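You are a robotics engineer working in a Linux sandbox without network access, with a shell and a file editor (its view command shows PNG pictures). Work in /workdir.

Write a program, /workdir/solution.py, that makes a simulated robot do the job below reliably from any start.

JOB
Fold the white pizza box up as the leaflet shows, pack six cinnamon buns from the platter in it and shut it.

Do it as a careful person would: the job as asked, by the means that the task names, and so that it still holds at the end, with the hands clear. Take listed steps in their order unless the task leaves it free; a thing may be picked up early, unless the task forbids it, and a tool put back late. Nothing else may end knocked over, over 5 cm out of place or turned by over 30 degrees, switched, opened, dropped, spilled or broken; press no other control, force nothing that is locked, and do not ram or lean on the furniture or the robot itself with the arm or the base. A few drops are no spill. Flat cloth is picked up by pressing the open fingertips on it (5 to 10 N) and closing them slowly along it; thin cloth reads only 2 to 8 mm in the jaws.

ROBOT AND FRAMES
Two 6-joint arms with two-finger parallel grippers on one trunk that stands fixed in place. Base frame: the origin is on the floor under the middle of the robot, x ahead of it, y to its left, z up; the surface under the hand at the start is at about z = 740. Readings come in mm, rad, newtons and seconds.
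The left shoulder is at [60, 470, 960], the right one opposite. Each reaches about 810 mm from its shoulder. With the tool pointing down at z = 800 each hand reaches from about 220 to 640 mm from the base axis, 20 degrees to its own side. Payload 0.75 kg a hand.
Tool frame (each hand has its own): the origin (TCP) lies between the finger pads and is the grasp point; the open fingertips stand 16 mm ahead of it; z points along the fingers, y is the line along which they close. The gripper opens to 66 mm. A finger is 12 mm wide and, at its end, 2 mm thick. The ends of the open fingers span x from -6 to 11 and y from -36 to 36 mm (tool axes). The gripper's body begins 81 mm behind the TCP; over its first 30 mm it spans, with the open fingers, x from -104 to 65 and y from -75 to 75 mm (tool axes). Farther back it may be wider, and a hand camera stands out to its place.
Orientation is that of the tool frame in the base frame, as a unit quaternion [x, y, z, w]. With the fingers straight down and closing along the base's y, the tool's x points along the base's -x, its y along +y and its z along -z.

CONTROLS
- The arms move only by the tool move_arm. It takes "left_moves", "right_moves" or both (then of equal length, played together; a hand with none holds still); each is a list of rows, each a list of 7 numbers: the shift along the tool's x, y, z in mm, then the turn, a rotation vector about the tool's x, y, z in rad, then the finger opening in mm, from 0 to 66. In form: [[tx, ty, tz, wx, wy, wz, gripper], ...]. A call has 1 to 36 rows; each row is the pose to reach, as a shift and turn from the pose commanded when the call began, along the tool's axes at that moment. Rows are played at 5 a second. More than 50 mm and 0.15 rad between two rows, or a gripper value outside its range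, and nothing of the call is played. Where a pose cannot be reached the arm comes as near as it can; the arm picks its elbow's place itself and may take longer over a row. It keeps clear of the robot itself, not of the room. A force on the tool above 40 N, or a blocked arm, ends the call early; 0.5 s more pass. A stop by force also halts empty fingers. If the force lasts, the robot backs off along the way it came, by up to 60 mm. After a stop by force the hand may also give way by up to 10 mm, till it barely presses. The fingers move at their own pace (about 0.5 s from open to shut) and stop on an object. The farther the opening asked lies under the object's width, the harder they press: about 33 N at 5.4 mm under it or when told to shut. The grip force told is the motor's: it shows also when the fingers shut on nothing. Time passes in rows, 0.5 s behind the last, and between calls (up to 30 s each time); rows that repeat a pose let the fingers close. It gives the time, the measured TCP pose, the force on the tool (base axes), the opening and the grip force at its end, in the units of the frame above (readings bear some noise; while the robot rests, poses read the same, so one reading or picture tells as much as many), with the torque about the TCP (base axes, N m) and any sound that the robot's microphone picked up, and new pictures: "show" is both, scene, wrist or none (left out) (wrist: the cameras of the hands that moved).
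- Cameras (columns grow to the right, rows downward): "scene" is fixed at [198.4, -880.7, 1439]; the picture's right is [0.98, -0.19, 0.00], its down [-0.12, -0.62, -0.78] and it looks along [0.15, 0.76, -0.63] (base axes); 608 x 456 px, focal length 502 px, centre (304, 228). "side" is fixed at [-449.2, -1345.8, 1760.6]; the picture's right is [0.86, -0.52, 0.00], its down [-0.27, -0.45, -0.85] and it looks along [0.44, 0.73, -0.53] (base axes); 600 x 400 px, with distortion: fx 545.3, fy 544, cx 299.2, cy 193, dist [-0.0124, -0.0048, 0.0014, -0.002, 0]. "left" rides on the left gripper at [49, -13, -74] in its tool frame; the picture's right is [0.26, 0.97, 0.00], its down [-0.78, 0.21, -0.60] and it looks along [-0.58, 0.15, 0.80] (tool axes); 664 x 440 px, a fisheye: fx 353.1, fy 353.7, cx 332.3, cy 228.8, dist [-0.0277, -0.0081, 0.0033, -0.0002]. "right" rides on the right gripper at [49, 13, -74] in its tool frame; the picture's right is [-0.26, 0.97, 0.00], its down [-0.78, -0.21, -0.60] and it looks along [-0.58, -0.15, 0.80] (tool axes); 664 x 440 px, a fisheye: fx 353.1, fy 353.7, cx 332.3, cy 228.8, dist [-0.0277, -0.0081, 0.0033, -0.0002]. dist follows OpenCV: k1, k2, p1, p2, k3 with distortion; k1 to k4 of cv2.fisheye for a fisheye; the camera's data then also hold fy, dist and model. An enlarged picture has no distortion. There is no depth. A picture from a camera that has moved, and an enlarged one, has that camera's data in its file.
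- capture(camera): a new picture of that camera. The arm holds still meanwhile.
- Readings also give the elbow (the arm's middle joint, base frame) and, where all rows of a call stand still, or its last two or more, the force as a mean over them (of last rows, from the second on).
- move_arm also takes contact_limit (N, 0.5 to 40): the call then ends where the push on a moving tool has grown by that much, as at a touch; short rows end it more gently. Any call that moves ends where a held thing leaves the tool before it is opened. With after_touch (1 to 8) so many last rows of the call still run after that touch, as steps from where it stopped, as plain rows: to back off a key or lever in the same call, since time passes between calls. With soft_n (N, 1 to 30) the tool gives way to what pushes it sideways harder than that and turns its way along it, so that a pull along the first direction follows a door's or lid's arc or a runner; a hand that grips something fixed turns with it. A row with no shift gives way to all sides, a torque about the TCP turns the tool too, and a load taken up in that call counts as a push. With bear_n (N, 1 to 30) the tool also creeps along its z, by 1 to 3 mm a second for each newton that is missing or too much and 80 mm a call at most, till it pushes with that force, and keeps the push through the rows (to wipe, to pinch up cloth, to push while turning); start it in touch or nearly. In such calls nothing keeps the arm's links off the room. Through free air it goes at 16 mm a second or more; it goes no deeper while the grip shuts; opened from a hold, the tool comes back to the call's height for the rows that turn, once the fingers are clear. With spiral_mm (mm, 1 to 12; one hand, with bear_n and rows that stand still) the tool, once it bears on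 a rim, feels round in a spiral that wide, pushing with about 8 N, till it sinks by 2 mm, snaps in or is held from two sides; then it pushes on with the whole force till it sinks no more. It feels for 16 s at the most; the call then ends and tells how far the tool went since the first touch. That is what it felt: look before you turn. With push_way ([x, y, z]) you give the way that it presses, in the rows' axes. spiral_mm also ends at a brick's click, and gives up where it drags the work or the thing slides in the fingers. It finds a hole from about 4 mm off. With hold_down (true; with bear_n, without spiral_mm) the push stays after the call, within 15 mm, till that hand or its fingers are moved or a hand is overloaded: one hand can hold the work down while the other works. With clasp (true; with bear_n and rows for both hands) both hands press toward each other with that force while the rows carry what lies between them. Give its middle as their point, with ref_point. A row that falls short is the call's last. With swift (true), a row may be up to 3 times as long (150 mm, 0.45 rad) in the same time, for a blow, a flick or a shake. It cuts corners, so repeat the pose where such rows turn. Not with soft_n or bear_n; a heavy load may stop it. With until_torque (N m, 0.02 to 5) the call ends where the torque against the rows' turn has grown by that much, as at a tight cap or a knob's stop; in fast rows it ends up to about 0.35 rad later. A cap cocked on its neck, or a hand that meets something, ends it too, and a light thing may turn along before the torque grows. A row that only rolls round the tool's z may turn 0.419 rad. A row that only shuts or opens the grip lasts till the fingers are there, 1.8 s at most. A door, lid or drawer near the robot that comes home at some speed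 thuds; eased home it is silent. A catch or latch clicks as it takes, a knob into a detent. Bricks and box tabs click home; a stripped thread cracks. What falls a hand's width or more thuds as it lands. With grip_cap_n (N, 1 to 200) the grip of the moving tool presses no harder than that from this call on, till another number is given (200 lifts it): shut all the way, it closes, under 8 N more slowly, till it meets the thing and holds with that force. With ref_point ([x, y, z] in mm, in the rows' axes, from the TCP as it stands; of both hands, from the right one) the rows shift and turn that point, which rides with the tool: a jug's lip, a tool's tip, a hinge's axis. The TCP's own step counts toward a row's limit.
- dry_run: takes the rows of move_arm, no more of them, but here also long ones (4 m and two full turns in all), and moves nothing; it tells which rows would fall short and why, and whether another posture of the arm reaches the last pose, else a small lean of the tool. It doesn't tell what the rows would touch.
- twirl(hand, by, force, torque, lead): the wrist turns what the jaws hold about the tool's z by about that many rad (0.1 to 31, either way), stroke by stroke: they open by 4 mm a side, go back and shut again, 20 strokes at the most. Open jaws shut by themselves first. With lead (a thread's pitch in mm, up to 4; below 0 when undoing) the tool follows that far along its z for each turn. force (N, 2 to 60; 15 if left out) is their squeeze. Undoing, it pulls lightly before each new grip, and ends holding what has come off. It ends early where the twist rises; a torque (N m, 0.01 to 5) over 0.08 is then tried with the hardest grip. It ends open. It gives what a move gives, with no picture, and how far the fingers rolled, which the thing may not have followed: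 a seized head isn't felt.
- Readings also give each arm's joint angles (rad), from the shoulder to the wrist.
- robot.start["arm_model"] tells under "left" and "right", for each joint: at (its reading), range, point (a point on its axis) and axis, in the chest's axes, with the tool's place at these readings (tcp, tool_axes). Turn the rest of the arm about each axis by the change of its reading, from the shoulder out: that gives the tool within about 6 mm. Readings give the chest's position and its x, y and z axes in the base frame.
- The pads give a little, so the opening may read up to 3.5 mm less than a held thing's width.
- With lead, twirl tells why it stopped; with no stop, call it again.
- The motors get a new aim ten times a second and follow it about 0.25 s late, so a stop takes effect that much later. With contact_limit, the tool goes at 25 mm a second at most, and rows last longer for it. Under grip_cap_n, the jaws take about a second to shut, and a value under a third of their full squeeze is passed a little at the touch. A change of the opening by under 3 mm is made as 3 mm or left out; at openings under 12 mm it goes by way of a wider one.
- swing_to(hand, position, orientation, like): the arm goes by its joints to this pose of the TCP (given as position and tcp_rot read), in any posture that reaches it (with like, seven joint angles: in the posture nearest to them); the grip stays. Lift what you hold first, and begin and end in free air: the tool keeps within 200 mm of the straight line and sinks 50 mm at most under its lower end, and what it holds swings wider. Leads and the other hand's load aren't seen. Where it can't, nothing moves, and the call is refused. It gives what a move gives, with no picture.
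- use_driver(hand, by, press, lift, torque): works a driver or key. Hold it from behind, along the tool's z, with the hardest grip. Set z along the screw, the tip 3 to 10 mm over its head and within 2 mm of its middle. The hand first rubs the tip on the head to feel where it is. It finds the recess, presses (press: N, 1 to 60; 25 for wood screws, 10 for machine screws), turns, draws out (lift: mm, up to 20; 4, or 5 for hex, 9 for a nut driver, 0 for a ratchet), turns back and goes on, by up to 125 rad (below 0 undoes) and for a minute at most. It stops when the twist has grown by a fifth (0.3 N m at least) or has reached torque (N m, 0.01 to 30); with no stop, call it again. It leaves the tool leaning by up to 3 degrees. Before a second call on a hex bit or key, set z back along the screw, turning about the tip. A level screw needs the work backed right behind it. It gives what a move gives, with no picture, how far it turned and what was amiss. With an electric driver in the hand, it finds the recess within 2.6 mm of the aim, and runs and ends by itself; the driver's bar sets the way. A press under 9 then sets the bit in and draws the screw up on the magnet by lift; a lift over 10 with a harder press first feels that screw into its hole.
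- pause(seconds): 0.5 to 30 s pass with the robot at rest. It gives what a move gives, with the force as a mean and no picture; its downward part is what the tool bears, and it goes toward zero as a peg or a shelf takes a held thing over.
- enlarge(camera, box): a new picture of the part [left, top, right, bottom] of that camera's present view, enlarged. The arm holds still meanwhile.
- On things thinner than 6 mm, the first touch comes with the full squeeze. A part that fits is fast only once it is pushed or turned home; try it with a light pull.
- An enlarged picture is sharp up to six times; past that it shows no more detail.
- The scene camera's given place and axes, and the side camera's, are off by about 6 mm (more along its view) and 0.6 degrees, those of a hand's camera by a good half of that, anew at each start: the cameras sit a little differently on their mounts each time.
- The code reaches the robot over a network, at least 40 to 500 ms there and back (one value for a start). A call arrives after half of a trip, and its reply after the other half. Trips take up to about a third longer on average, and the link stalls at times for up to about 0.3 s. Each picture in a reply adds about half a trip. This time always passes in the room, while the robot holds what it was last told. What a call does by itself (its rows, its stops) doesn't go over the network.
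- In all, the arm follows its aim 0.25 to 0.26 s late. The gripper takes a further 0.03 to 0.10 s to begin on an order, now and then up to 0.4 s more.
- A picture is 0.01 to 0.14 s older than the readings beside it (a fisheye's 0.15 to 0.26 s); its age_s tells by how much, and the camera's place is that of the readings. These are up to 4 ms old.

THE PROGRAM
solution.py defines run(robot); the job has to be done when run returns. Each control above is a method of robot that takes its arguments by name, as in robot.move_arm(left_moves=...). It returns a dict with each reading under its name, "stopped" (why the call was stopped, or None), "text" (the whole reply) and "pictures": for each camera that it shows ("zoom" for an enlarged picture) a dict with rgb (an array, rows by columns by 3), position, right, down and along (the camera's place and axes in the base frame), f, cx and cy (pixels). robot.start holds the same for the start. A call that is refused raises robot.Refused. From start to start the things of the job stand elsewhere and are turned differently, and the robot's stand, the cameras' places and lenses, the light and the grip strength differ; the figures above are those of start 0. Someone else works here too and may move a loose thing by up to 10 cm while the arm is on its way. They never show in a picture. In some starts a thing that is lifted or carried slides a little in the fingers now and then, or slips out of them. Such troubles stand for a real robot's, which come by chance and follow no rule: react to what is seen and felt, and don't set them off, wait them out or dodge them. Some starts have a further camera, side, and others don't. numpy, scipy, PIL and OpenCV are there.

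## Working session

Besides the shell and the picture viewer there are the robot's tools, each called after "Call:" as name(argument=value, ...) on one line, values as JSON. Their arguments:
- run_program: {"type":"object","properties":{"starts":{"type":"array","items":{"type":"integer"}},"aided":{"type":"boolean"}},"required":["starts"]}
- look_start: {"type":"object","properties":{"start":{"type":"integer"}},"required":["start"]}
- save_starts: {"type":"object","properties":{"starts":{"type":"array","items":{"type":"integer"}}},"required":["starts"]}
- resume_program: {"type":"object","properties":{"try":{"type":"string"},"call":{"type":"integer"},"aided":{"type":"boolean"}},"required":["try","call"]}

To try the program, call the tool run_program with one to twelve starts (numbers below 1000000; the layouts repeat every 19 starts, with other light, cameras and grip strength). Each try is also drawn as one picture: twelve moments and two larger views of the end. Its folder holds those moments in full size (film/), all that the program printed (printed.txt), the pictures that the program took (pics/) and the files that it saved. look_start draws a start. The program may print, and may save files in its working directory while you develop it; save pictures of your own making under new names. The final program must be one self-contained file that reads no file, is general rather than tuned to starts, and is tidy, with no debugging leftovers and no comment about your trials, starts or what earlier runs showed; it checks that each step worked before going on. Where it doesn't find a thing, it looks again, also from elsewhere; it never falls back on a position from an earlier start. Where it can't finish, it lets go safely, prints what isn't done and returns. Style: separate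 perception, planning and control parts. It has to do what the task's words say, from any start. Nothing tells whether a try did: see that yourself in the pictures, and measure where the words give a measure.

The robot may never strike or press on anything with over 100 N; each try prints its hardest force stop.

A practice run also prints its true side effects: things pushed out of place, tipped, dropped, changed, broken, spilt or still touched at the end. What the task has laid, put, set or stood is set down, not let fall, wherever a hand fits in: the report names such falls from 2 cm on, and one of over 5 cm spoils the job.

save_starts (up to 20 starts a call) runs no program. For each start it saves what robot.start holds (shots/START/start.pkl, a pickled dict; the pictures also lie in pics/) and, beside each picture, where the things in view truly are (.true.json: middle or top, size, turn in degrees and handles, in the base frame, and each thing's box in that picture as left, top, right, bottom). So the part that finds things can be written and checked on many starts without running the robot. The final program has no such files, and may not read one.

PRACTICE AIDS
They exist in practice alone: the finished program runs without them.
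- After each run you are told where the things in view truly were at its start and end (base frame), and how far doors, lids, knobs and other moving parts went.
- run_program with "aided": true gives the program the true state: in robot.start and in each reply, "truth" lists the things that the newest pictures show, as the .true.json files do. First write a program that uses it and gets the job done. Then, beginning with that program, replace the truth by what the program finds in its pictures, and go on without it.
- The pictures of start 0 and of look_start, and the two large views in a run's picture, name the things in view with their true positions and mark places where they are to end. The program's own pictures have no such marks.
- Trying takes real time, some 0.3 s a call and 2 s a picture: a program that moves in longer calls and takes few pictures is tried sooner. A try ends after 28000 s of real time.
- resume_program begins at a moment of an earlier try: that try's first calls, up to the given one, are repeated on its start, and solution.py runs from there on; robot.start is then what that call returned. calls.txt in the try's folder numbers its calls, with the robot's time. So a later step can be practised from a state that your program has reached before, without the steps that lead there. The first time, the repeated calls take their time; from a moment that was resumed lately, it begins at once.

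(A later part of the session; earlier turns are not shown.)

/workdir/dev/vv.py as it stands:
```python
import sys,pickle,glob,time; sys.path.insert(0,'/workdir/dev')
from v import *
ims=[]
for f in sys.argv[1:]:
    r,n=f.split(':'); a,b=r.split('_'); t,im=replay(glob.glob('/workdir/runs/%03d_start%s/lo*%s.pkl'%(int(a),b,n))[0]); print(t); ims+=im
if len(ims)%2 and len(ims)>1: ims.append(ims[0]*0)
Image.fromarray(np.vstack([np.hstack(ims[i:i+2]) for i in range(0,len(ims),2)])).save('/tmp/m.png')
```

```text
truly, at the start (base frame, mm): white pizza box middle [374.0, -222.0, 741.0], turned -180.0 degrees; cinnamon bun middle [458.0, 181.0, 762.0], turned -6.0 degrees; white pizza box inside top [374.0, -223.0, 743.0], turned -180.0 degrees; cinnamon bun middle [288.0, 195.0, 762.0], turned 86.0 degrees; cinnamon bun middle [366.0, 104.0, 762.0], turned -73.0 degrees; cinnamon bun middle [451.0, 98.0, 762.0], turned 61.0 degrees; cinnamon bun middle [282.0, 111.0, 762.0], turned 153.0 degrees; cinnamon bun middle [373.0, 188.0, 762.0], turned -140.0 degrees; platter middle [370.0, 146.0, 745.0], turned -94.0 degrees; white pizza box front wall middle [374.0, -108.0, 741.0], turned to -0.0 degrees (shut 90.0, open 0.0); white pizza box wall top middle [374.0, -78.0, 741.0], turned to -0.0 degrees (shut 90.0, open 0.0); white pizza box right front ear middle [246.0, -109.0, 741.0], turned to -0.0 degrees (shut 90.0, open 0.0); white pizza box inner wall middle [374.0, -49.0, 741.0], turned to -0.0 degrees (shut 90.0, open 0.0); white pizza box right side middle [246.0, -222.0, 741.0], turned to 0.0 degrees (shut 90.0, open 0.0); white pizza box left front ear middle [502.0, -109.0, 741.0], turned to -0.0 degrees (shut 90.0, open 0.0); white pizza box left side middle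 [503.0, -222.0, 741.0], turned to 0.0 degrees (shut 90.0, open 0.0)
truly, at the end (base frame, mm): white pizza box middle [307.0, -80.0, 741.0], turned -178.0 degrees; cinnamon bun middle [369.0, -116.0, 755.0], turned 138.0 degrees; white pizza box inside top [308.0, -82.0, 743.0], turned -178.0 degrees; cinnamon bun middle [247.0, -121.0, 755.0], turned 124.0 degrees; cinnamon bun middle [310.0, -119.0, 755.0], turned -111.0 degrees; cinnamon bun middle [361.0, -52.0, 755.0], turned -36.0 degrees; cinnamon bun middle [249.0, -55.0, 755.0], turned -73.0 degrees; cinnamon bun middle [305.0, -53.0, 755.0], turned 61.0 degrees; platter middle [370.0, 146.0, 745.0], turned -94.0 degrees; white pizza box wall top middle [304.0, 3.0, 795.0], turned to 81.7 degrees (shut 90.0, open 0.0); white pizza box left front ear middle [376.0, 6.0, 768.0], turned to 89.6 degrees (shut 90.0, open 0.0); white pizza box front wall middle [304.0, 7.0, 768.0], turned to 89.5 degrees (shut 90.0, open 0.0); white pizza box inner wall middle [304.0, -1.0, 769.0], turned to 97.5 degrees (shut 90.0, open 0.0); white pizza box lid flap middle [304.0, -5.0, 771.0], turned to 87.8 degrees (shut 90.0, open 0.0); white pizza box right front ear middle [232.0, 0.0, 768.0], turned to 89.6 degrees (shut 90.0, open 0.0); white pizza box lid middle [308.0, -87.0, 794.0], turned to 92.1 degrees (shut 90.0, open 0.0)
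truly, parts that move: white pizza box front wall turns from 90 (shut) to 0 (open) degrees: -0 at the start, -0.1 to 92.2 on the way, 89.5 at the end; white pizza box wall top turns from 90 (shut) to 0 (open) degrees: -0 at the start, -0.4 to 83.4 on the way, 81.7 at the end; white pizza box right front ear turns from 90 (shut) to 0 (open) degrees: -0 at the start, -11.1 to 98.1 on the way, 89.6 at the end; white pizza box inner wall turns from 90 (shut) to 0 (open) degrees: -0 at the start, -0 to 152 on the way, 97.5 at the end; white pizza box right side turns from 90 (shut) to 0 (open) degrees: 0 at the start, 0 to 140.3 on the way, 89.3 at the end; white pizza box left front ear turns from 90 (shut) to 0 (open) degrees: -0 at the start, -26.9 to 98 on the way, 89.6 at the end; white pizza box left side turns from 90 (shut) to 0 (open) degrees: 0 at the start, 0 to 145.6 on the way, 89 at the end; white pizza box back wall turns from 90 (shut) to 0 (open) degrees: -0 at the start, -0.2 to 90.5 on the way, 88.3 at the end

start 73: the program ran to its end; ended at 1850 s after 1032 calls; force stops 2, the hardest at 40 N; side effects: none; picture: runs/092_start73/film.png
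truly, at the start (base frame, mm): white pizza box middle [428.0, -155.0, 741.0], turned -165.0 degrees; cinnamon bun middle [543.0, 98.0, 762.0], turned 61.0 degrees; white pizza box inside top [428.0, -157.0, 743.0], turned -165.0 degrees; cinnamon bun middle [549.0, 182.0, 762.0], turned -6.0 degrees; cinnamon bun middle [379.0, 193.0, 762.0], turned 86.0 degrees; cinnamon bun middle [464.0, 188.0, 762.0], turned -140.0 degrees; cinnamon bun middle [403.0, -67.0, 755.0], turned 157.0 degrees; cinnamon bun middle [459.0, 104.0, 762.0], turned -73.0 degrees; white pizza box right front ear middle [275.0, -80.0, 741.0], turned to 0.0 degrees (shut 90.0, open 0.0); white pizza box front wall middle [399.0, -46.0, 741.0], turned to 0.0 degrees (shut 90.0, open 0.0); white pizza box right side middle [304.0, -189.0, 741.0], turned to 0.0 degrees (shut 90.0, open 0.0); white pizza box wall top middle [391.0, -17.0, 741.0], turned to 0.0 degrees (shut 90.0, open 0.0); white pizza box inner wall middle [383.0, 11.0, 741.0], turned to -0.0 degrees (shut 90.0, open 0.0); platter middle [461.0, 146.0, 745.0], turned -94.0 degrees; white pizza box right back ear middle [333.0, -297.0, 741.0], turned to 0.0 degrees (shut 90.0, open 0.0); white pizza box back wall middle [457.0, -265.0, 741.0], turned to -0.0 degrees (shut 90.0, open 0.0)
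truly, at the end (base frame, mm): white pizza box middle [313.0, -85.0, 741.0], turned -180.0 degrees; cinnamon bun middle [256.0, -122.0, 755.0], turned 93.0 degrees; white pizza box inside top [313.0, -86.0, 743.0], turned -180.0 degrees; cinnamon bun middle [372.0, -123.0, 755.0], turned 110.0 degrees; cinnamon bun middle [313.0, -121.0, 755.0], turned -136.0 degrees; cinnamon bun middle [367.0, -56.0, 755.0], turned -75.0 degrees; cinnamon bun middle [257.0, -58.0, 755.0], turned -95.0 degrees; cinnamon bun middle [311.0, -59.0, 755.0], turned 54.0 degrees; white pizza box wall top middle [313.0, -1.0, 795.0], turned to 83.8 degrees (shut 90.0, open 0.0); platter middle [461.0, 146.0, 745.0], turned -94.0 degrees; white pizza box front wall middle [313.0, 2.0, 768.0], turned to 89.5 degrees (shut 90.0, open 0.0); white pizza box inner wall middle [313.0, -5.0, 769.0], turned to 95.4 degrees (shut 90.0, open 0.0); white pizza box left front ear middle [385.0, -1.0, 768.0], turned to 89.6 degrees (shut 90.0, open 0.0); white pizza box lid flap middle [313.0, -10.0, 770.0], turned to 86.8 degrees (shut 90.0, open 0.0); white pizza box right front ear middle [240.0, -2.0, 768.0], turned to 89.6 degrees (shut 90.0, open 0.0); white pizza box lid middle [313.0, -92.0, 794.0], turned to 93.0 degrees (shut 90.0, open 0.0)
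truly, parts that move: white pizza box right front ear turns from 90 (shut) to 0 (open) degrees: 0 at the start, -8.7 to 104.5 on the way, 89.6 at the end; white pizza box front wall turns from 90 (shut) to 0 (open) degrees: 0 at the start, -0.1 to 93.8 on the way, 89.5 at the end; white pizza box right side turns from 90 (shut) to 0 (open) degrees: 0 at the start, 0 to 138.3 on the way, 88.9 at the end; white pizza box wall top turns from 90 (shut) to 0 (open) degrees: 0 at the start, -0.7 to 84.7 on the way, 83.8 at the end; white pizza box inner wall turns from 90 (shut) to 0 (open) degrees: -0 at the start, -0 to 152.7 on the way, 95.4 at the end; white pizza box right back ear turns from 90 (shut) to 0 (open) degrees: 0 at the start, -8.7 to 90 on the way, 89.4 at the end; white pizza box back wall turns from 90 (shut) to 0 (open) degrees: -0 at the start, -0.2 to 90.5 on the way, 87.7 at the end; white pizza box left side turns from 90 (shut) to 0 (open) degrees: 0 at the start, 0 to 139.3 on the way, 89 at the end

start 74: the program ran to its end; ended at 1862 s after 1033 calls; force stops 2, the hardest at 48 N; side effects: none; picture: runs/092_start74/film.png
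truly, at the start (base frame, mm): white pizza box middle [399.0, -274.0, 741.0], turned 145.0 degrees; cinnamon bun middle [320.0, 142.0, 762.0], turned 90.0 degrees; white pizza box inside top [398.0, -275.0, 743.0], turned 145.0 degrees; cinnamon bun middle [320.0, 58.0, 762.0], turned 157.0 degrees; cinnamon bun middle [490.0, 142.0, 762.0], turned -2.0 degrees; cinnamon bun middle [405.0, 58.0, 762.0], turned -69.0 degrees; cinnamon bun middle [490.0, 58.0, 762.0], turned 65.0 degrees; cinnamon bun middle [405.0, 142.0, 762.0], turned -136.0 degrees; platter middle [405.0, 100.0, 745.0], turned -90.0 degrees; white pizza box right front ear middle [358.0, -109.0, 741.0], turned to -0.0 degrees (shut 90.0, open 0.0); white pizza box right side middle [293.0, -201.0, 741.0], turned to 0.0 degrees (shut 90.0, open 0.0); white pizza box front wall middle [463.0, -181.0, 741.0], turned to -0.0 degrees (shut 90.0, open 0.0); white pizza box wall top middle [480.0, -156.0, 741.0], turned to -0.0 degrees (shut 90.0, open 0.0); white pizza box right back ear middle [230.0, -294.0, 741.0], turned to 0.0 degrees (shut 90.0, open 0.0); white pizza box inner wall middle [497.0, -132.0, 741.0], turned to -0.0 degrees (shut 90.0, open 0.0); white pizza box back wall middle [334.0, -367.0, 741.0], turned to -0.0 degrees (shut 90.0, open 0.0)
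truly, at the end (base frame, mm): white pizza box middle [315.0, -96.0, 741.0], turned -172.0 degrees; cinnamon bun middle [377.0, -130.0, 755.0], turned 136.0 degrees; white pizza box inside top [315.0, -97.0, 743.0], turned -172.0 degrees; cinnamon bun middle [261.0, -141.0, 755.0], turned -172.0 degrees; cinnamon bun middle [316.0, -137.0, 755.0], turned -152.0 degrees; cinnamon bun middle [367.0, -60.0, 755.0], turned -70.0 degrees; cinnamon bun middle [252.0, -77.0, 755.0], turned -75.0 degrees; cinnamon bun middle [303.0, -65.0, 755.0], turned 71.0 degrees; platter middle [405.0, 100.0, 745.0], turned -90.0 degrees; white pizza box wall top middle [304.0, -13.0, 795.0], turned to 82.9 degrees (shut 90.0, open 0.0); white pizza box left front ear middle [376.0, -3.0, 768.0], turned to 89.6 degrees (shut 90.0, open 0.0); white pizza box front wall middle [304.0, -10.0, 768.0], turned to 89.5 degrees (shut 90.0, open 0.0); white pizza box lid flap middle [305.0, -21.0, 773.0], turned to 88.3 degrees (shut 90.0, open 0.0); white pizza box inner wall middle [304.0, -17.0, 769.0], turned to 96.3 degrees (shut 90.0, open 0.0); white pizza box right front ear middle [232.0, -23.0, 768.0], turned to 89.6 degrees (shut 90.0, open 0.0); white pizza box lid middle [316.0, -102.0, 795.0], turned to 91.5 degrees (shut 90.0, open 0.0)
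truly, parts that move: white pizza box right front ear turns from 90 (shut) to 0 (open) degrees: -0 at the start, -9.2 to 99.1 on the way, 89.6 at the end; white pizza box right side turns from 90 (shut) to 0 (open) degrees: 0 at the start, 0 to 139.6 on the way, 89 at the end; white pizza box front wall turns from 90 (shut) to 0 (open) degrees: -0 at the start, -0.1 to 92.3 on the way, 89.5 at the end; white pizza box wall top turns from 90 (shut) to 0 (open) degrees: -0 at the start, -0.7 to 84.2 on the way, 82.9 at the end; white pizza box right back ear turns from 90 (shut) to 0 (open) degrees: 0 at the start, -9.2 to 90 on the way, 89.5 at the end; white pizza box inner wall turns from 90 (shut) to 0 (open) degrees: -0 at the start, -0 to 151.1 on the way, 96.3 at the end; white pizza box back wall turns from 90 (shut) to 0 (open) degrees: -0 at the start, -0.3 to 90.5 on the way, 88.3 at the end; white pizza box left side turns from 90 (shut) to 0 (open) degrees: 0 at the start, 0 to 142.2 on the way, 89 at the end
```

```bash
cd /workdir; dev/S 92 | sed -E 's/[0-9]+[lr]:left ?//g' | cut -c1-400; tail -30 runs/092_start59/printed.txt | cut -c1-300
```

```text
092_start57 survey@42(0) clear@51(0) sides@234(12 122r:F-0,0,0 137r:F0,0,2 227r:F-5,-2,2) ears@301(4) roll@384(6) fw@407(2) lock@567(2 551r:F1,2,2 554l:click) bears@624(2) wings@750(9 713r:F-3,0,6 ) flap@789(3) lid@831(1) pack@1023(7 ) shut@1060(2) end@1067(0 RETIRE) 
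    CKPT end call 1067 t1867 real 8 [313 -87 741 4 t0] fw 90 iw 98 l 90 lf 90 lfe 90 rfe 90 wt 81
092_start58 survey@42(0) clear@51(0) sides@230(14 212r:F0,-3,1 223r:F1,-1,5) ears@274(3) roll@354(6) fw@375(2) lock@522(2 508r:click) bears@569(2) wings@720(11 ) flap@759(3) lid@792(1) pack@945(6) shut@983(2 ) end@990(0 RETIRE) 
    CKPT end call 990 t1764 real 8 [326 -92 741 8 t0] fw 90 iw 92 l 93 lf 86 lfe 90 rfe 90 wt 87
092_start59 survey@42(0) clear@51(0) sides@230(12 113r:F9,6,2 207r:F2,0,-0 222r:F1,1,1) 
   !! (0) LOST 246 LOST 250 LOST 250 LOST 250 LOST 254 LOST 254 LOST 254 LOST 258 LOST 258 LOST 258 LOST 262 LOST 262 LOST 262 final.Failed: the box was lost from sight 
       zoom [337 -209 742 0 t0] lbe -6 lfe 67 ls 67 rbe -7 rfe -7 rs 81
092_start60 survey@42(0) clear@83(1) sides@259(12 146r:F1,-3,5 252r:F3,2,0) ears@309(4) roll@388(6) fw@411(2) lock@559(4 546l:click) bears@606(2) wings@749(10) flap@790(3) lid@826(1) pack@985(6) shut@1022(2) end@1029(0 RETIRE) 
    CKPT end call 1029 t1617 real 7 [311 -85 741 5 t0] fw 90 iw 98 l 92 lf 87 lfe 90 rfe 90 wt 81
092_start61 survey@42(0) clear@51(0) sides@224(12 111r:F0,0,5 125r:F-1,-0,3 201r:F0,1,3 216r:F1,-0,4) ears@291(4) roll@371(6) fw@394(2) lock@545(2 522r:F-12,-11,1 532l:click) bears@592(2) wings@722(9) flap@761(3) lid@795(1) pack@976(6) shut@1014(2) end@1021(0 RETIRE) 
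    CKPT end call 1021 t1670 real 7 [318 -86 741 2 t0] fw 90 iw 95 l 90 lf 90 lfe 90 rfe 90 wt 84
092_start62 survey@42(0) clear@51(2) sides@282(21 186r:F-1,-1,2 261r:F3,0,1 275r:F2,0,1) ears@336(7) roll@419(6) fw@442(2) lock@598(8 585l:click) bears@655(6) wings@828(13 716r:F-1,1,-6 756r:F-3,0,-2) flap@868(3) lid@910(4) pack@1082(14) shut@1119(2) end@1126(0 RETIRE) 
    CKPT end call 1126 t2013 real 8 [311 -93 741 8 t0] fw 90 iw 97 l 94 lf 86 lfe 90 rfe 90 wt 82
092_start64 survey@42(0) clear@80(1) sides@284(14 262r:F-1,-2,5 277r:F0,0,2) ears@338(3) roll@421(6) fw@444(2) lock@591(2 578l:click) bears@638(2) wings@766(9 ) flap@807(3) lid@840(1) pack@995(6) shut@1032(2) end@1039(0 RETIRE) 
    CKPT end call 1039 t1819 real 8 [315 -89 741 5 t0] fw 90 iw 98 l 93 lf 87 lfe 90 rfe 90 wt 81
092_start66 survey@42(0) clear@78(1) sides@274(14 169r:F-0,-1,1) ears@353(4) roll@434(6) fw@457(2) lock@625(2 612l:click) bears@682(2) wings@798(8 792r:F-7,-0,4) flap@836(3) lid@869(1) pack@1024(6) shut@1062(2) end@1069(0 RETIRE) 
    CKPT end call 1069 t1760 real 7 [320 -86 741 9 t0] fw 90 iw 96 l 90 lf 90 lfe 90 rfe 90 wt 84
092_start67 survey@42(0) clear@51(0) sides@267(14 138r:F2,0,0 153r:F0,0,2 ) ears@322(3) roll@399(6) fw@422(2) lock@567(2 551r:F-5,-5,2 554l:click) bears@614(2) wings@744(9) flap@785(3) lid@819(1) pack@979(6) shut@1018(2) end@1025(0 RETIRE) 
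    CKPT end call 1025 t2053 real 8 [323 -71 741 -1 t0] fw 90 iw 96 l 90 lf 90 lfe 90 rfe 90 wt 84
092_start70 survey@42(0) clear@51(0) sides@255(14 120r:F1,-0,2 134r:F0,0,2) ears@318(6) roll@395(6) fw@416(2) lock@580(2 565r:F-2,-2,3 567l:click) bears@645(2) wings@810(11 ) flap@850(3) lid@892(1) pack@1039(6) shut@1075(2) end@1082(0 RETIRE) 
    CKPT end call 1082 t1790 real 7 [307 -80 741 2 t0] fw 90 iw 98 l 92 lf 88 lfe 90 rfe 90 wt 82
092_start73 survey@42(0) clear@76(1) sides@264(13 147r:F2,1,2 161r:F0,0,1) ears@331(4) roll@410(6) fw@433(2) lock@579(2 566l:click) bears@626(2) wings@764(10 ) flap@802(3) lid@835(1) pack@988(6) shut@1025(2) end@1032(0 RETIRE) 
    CKPT end call 1032 t1850 real 8 [313 -85 741 0 t0] fw 90 iw 95 l 93 lf 87 lfe 90 rfe 90 wt 84
092_start74 survey@42(0) clear@51(0) sides@271(15 249r:F0,1,2 264r:F0,0,3) ears@324(3) roll@407(6) fw@430(2) lock@569(2 556l:click) bears@616(2) wings@759(10 ) flap@800(3) lid@833(1) pack@986(6) shut@1026(2) end@1033(0 RETIRE) 
    CKPT end call 1033 t1862 real 8 [315 -96 741 8 t0] fw 90 iw 96 l 92 lf 88 lfe 90 rfe 90 wt 83
```

```bash
cd /workdir; ls runs/092_start59 | head -50; dev/G 92_59 ears 80 260
```

```text
buns046.pkl
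buns050.pkl
calls.txt
film
film.png
log.txt
look0046.pkl
look0050.pkl
look0055.pkl
look0073.pkl
look0091.pkl
look0105.pkl
look0119.pkl
look0133.pkl
look0143.pkl
look0147.pkl
look0165.pkl
look0183.pkl
look0199.pkl
look0213.pkl
look0229.pkl
look0234.pkl
look0246.pkl
look0250.pkl
look0254.pkl
look0258.pkl
look0262.pkl
pics
printed.txt
solution.py
   down e-0.1,0.5,0.2 F24 h3.7,7.8
   LOST 246
   LOST 250
   LOST 250
   LOST 250
   LOST 254
   LOST 254
   LOST 254
   LOST 258
   LOST 258
   LOST 258
   LOST 262
   LOST 262
   LOST 262
final.Failed: the box was lost from sight
   zoom [337 -209 742 0] lbe -6 lfe 67 ls 67 rbe -7 rfe -7 rs 81
```

```bash
cd /workdir; tail -70 runs/092_start59/log.txt | cut -c1-260; python3 dev/vv.py 92_59:0229 92_59:0234 92_59:0246 92_59:0250
```

```text
CKPT survey call 42 t71 real 113 [433 -126 741 -2 t0]
== clear
  buns 46 t76 3/6 7,5
CKPT clear call 51 t84 real 22 [433 -126 741 -2 t0]
== sides
look 55 r t88 [433 -126 -2] d2,-2,0 z0.6 a0.0,0.2 
   down e1.3,1.6,0.4 F25 h3.8,0.8
   top tilt 54 g 50 rs 58
look 73 r t119 [433 -126 -2] d2,-2,0 z0.4 a-0.0,0.1 rs 23/25
   down e-0.1,-0.4,0.5 F25 h3.8,1.2
   top tilt 54 g 32 rs 106
look 91 r t146 [436 -126 -2] d2,-1,0 z0.1 a-0.0,0.1 rs 52/53
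   down e0.3,0.6,0.7 F23 h3.8,1.2
  . 98 r t160 F3,2,1 g 15.1 1.5 stopped in row 12 (right hand): the held thing left the tool; the commanded pose is now the measured  [435 -126 741 -2 t0] rs 133
   top tilt 42 g 15 rs 135
look 105 r t168 [439 -126 -2] d1,-1,-0 z0.5 a-0.0,0.2 rs 72/73
   down e-0.6,-0.4,0.1 F23 h3.6,1.1
  . 111 r t180 F2,1,1 g 23.9 2.2 stopped in row 11 (right hand): the held thing left the tool; the commanded pose is now the measured  [439 -126 741 -2 t0] rbe -5 rfe -5 rs 136
  . 113 r t183 F9,6,2 g 25.4 0.1 stopped in row 7 (right hand): the force on the tool passed its limit at 49 N (the readings are from  [440 -125 741 -2 t0] rbe -3 rfe -3 rs 125
   top tilt 42 g 25 rs 125
look 119 r t190 [448 -124 -2] d2,-2,-1 z0.5 a-0.0,0.1 rs 79/80
   down e0.6,-0.6,0.2 F21 h3.6,1.2
   pressed r t206 e-9,-1,0 F-17,-12,24 g 26.3 0.0 [448 -124 741 -2 t0] rbe -7 rfe -7 rs 136
   top tilt 42 g 26 rs 136
look 133 r t213 [454 -124 -3] d2,-1,0 z0.2 a-0.0,0.1 rs 81/82
slide right side [ 396. -198.] 0
look 147 r t234 [396 -196 1] d2,-1,-0 z-0.1 a0.0,0.1 
   down e0.9,-0.0,0.4 F23 h0.4,3.1
   top tilt 54 g 36 ls 17
look 165 r t266 [390 -198 0] d1,-1,0 z-0.3 a0.0,0.1 ls 13/13
   down e0.2,0.2,0.9 F23 h0.7,3.3
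   top tilt 54 g 47 ls 71
look 183 r t302 [383 -200 0] d1,-2,-0 z-0.3 a-0.0,0.1 ls 35/33
   down e0.2,0.4,0.7 F23 h0.9,3.3
   top tilt 41 g 2 ls 128
look 199 r t329 [371 -204 1] d2,-1,-1 z0.2 a0.0,0.1 ls 66/66
   down e-0.0,0.2,0.3 F23 h1.0,3.1
  . 207 r t345 F2,0,-0 g 11.7 2.5 stopped in row 5 (right hand): the force on the tool passed its limit at 40 N (the readings are from  [367 -204 741 1 t0] lbe -2 lfe -2 ls 135 rs 81
   top tilt 42 g 12 ls 135
look 213 r t353 [346 -207 2] d2,-2,-1 z0.4 a-0.0,0.0 ls 76/76
   down e-0.7,-1.6,0.3 F23 h1.1,3.4
  . 220 r t372 F0,0,3 g 26.5 2.8 stopped in row 12 (right hand): the held thing left the tool; the commanded pose is now the measured  [346 -207 741 2 t0] lbe -9 lfe -9 ls 139 rs 81
  . 222 r t375 F1,1,1 g 17.3 6.7 stopped in row 5 (right hand): the force on the tool passed its limit at 40 N (the readings are from  [345 -208 741 1 t0] lbe -11 lfe -11 ls 137 rs 81
   top tilt 42 g 17 ls 137
look 229 r t383 [337 -207 0] d3,-1,0 z1.1 a0.0,0.1 ls 81/81
CKPT sides call 230 t388 real 538 [337 -207 742 0 t0] lbe -6 lfe -6 ls 81 rs 81
== ears
   down e-0.1,0.5,0.2 F24 h3.7,7.8
   LOST 246
   LOST 250
   LOST 250
   LOST 250
   LOST 254
   LOST 254
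   LOST 254
   LOST 258
   LOST 258
   LOST 258
   LOST 262
   LOST 262
   LOST 262
    self.look(arm, [ear.name])
    ~~~~~~~~~^^^^^^^^^^^^^^^^^
  File "/workdir/dev/h.py", line 77, in g
    r=f(*a,**k)
  File "/workdir/dev/final.py", line 1897, in look
    raise Failed("the box was lost from sight")
final.Failed: the box was lost from sight

   zoom [337 -209 742 0 t0] lbe -6 lfe 67 ls 67 rbe -7 rfe -7 rs 81
0229 3.1s  d3,-1,0 z1.1  n115 0.92 n286 0.86
0234 0.5s  d2,-0,-0 z0.6  n113 0.87 n255 0.87
0246 2.7s LOST d0,0,0 z0.0  n146 0.86 n293 0.80
0250 2.6s LOST d0,0,0 z0.0  n134 0.89 n305 0.80
```

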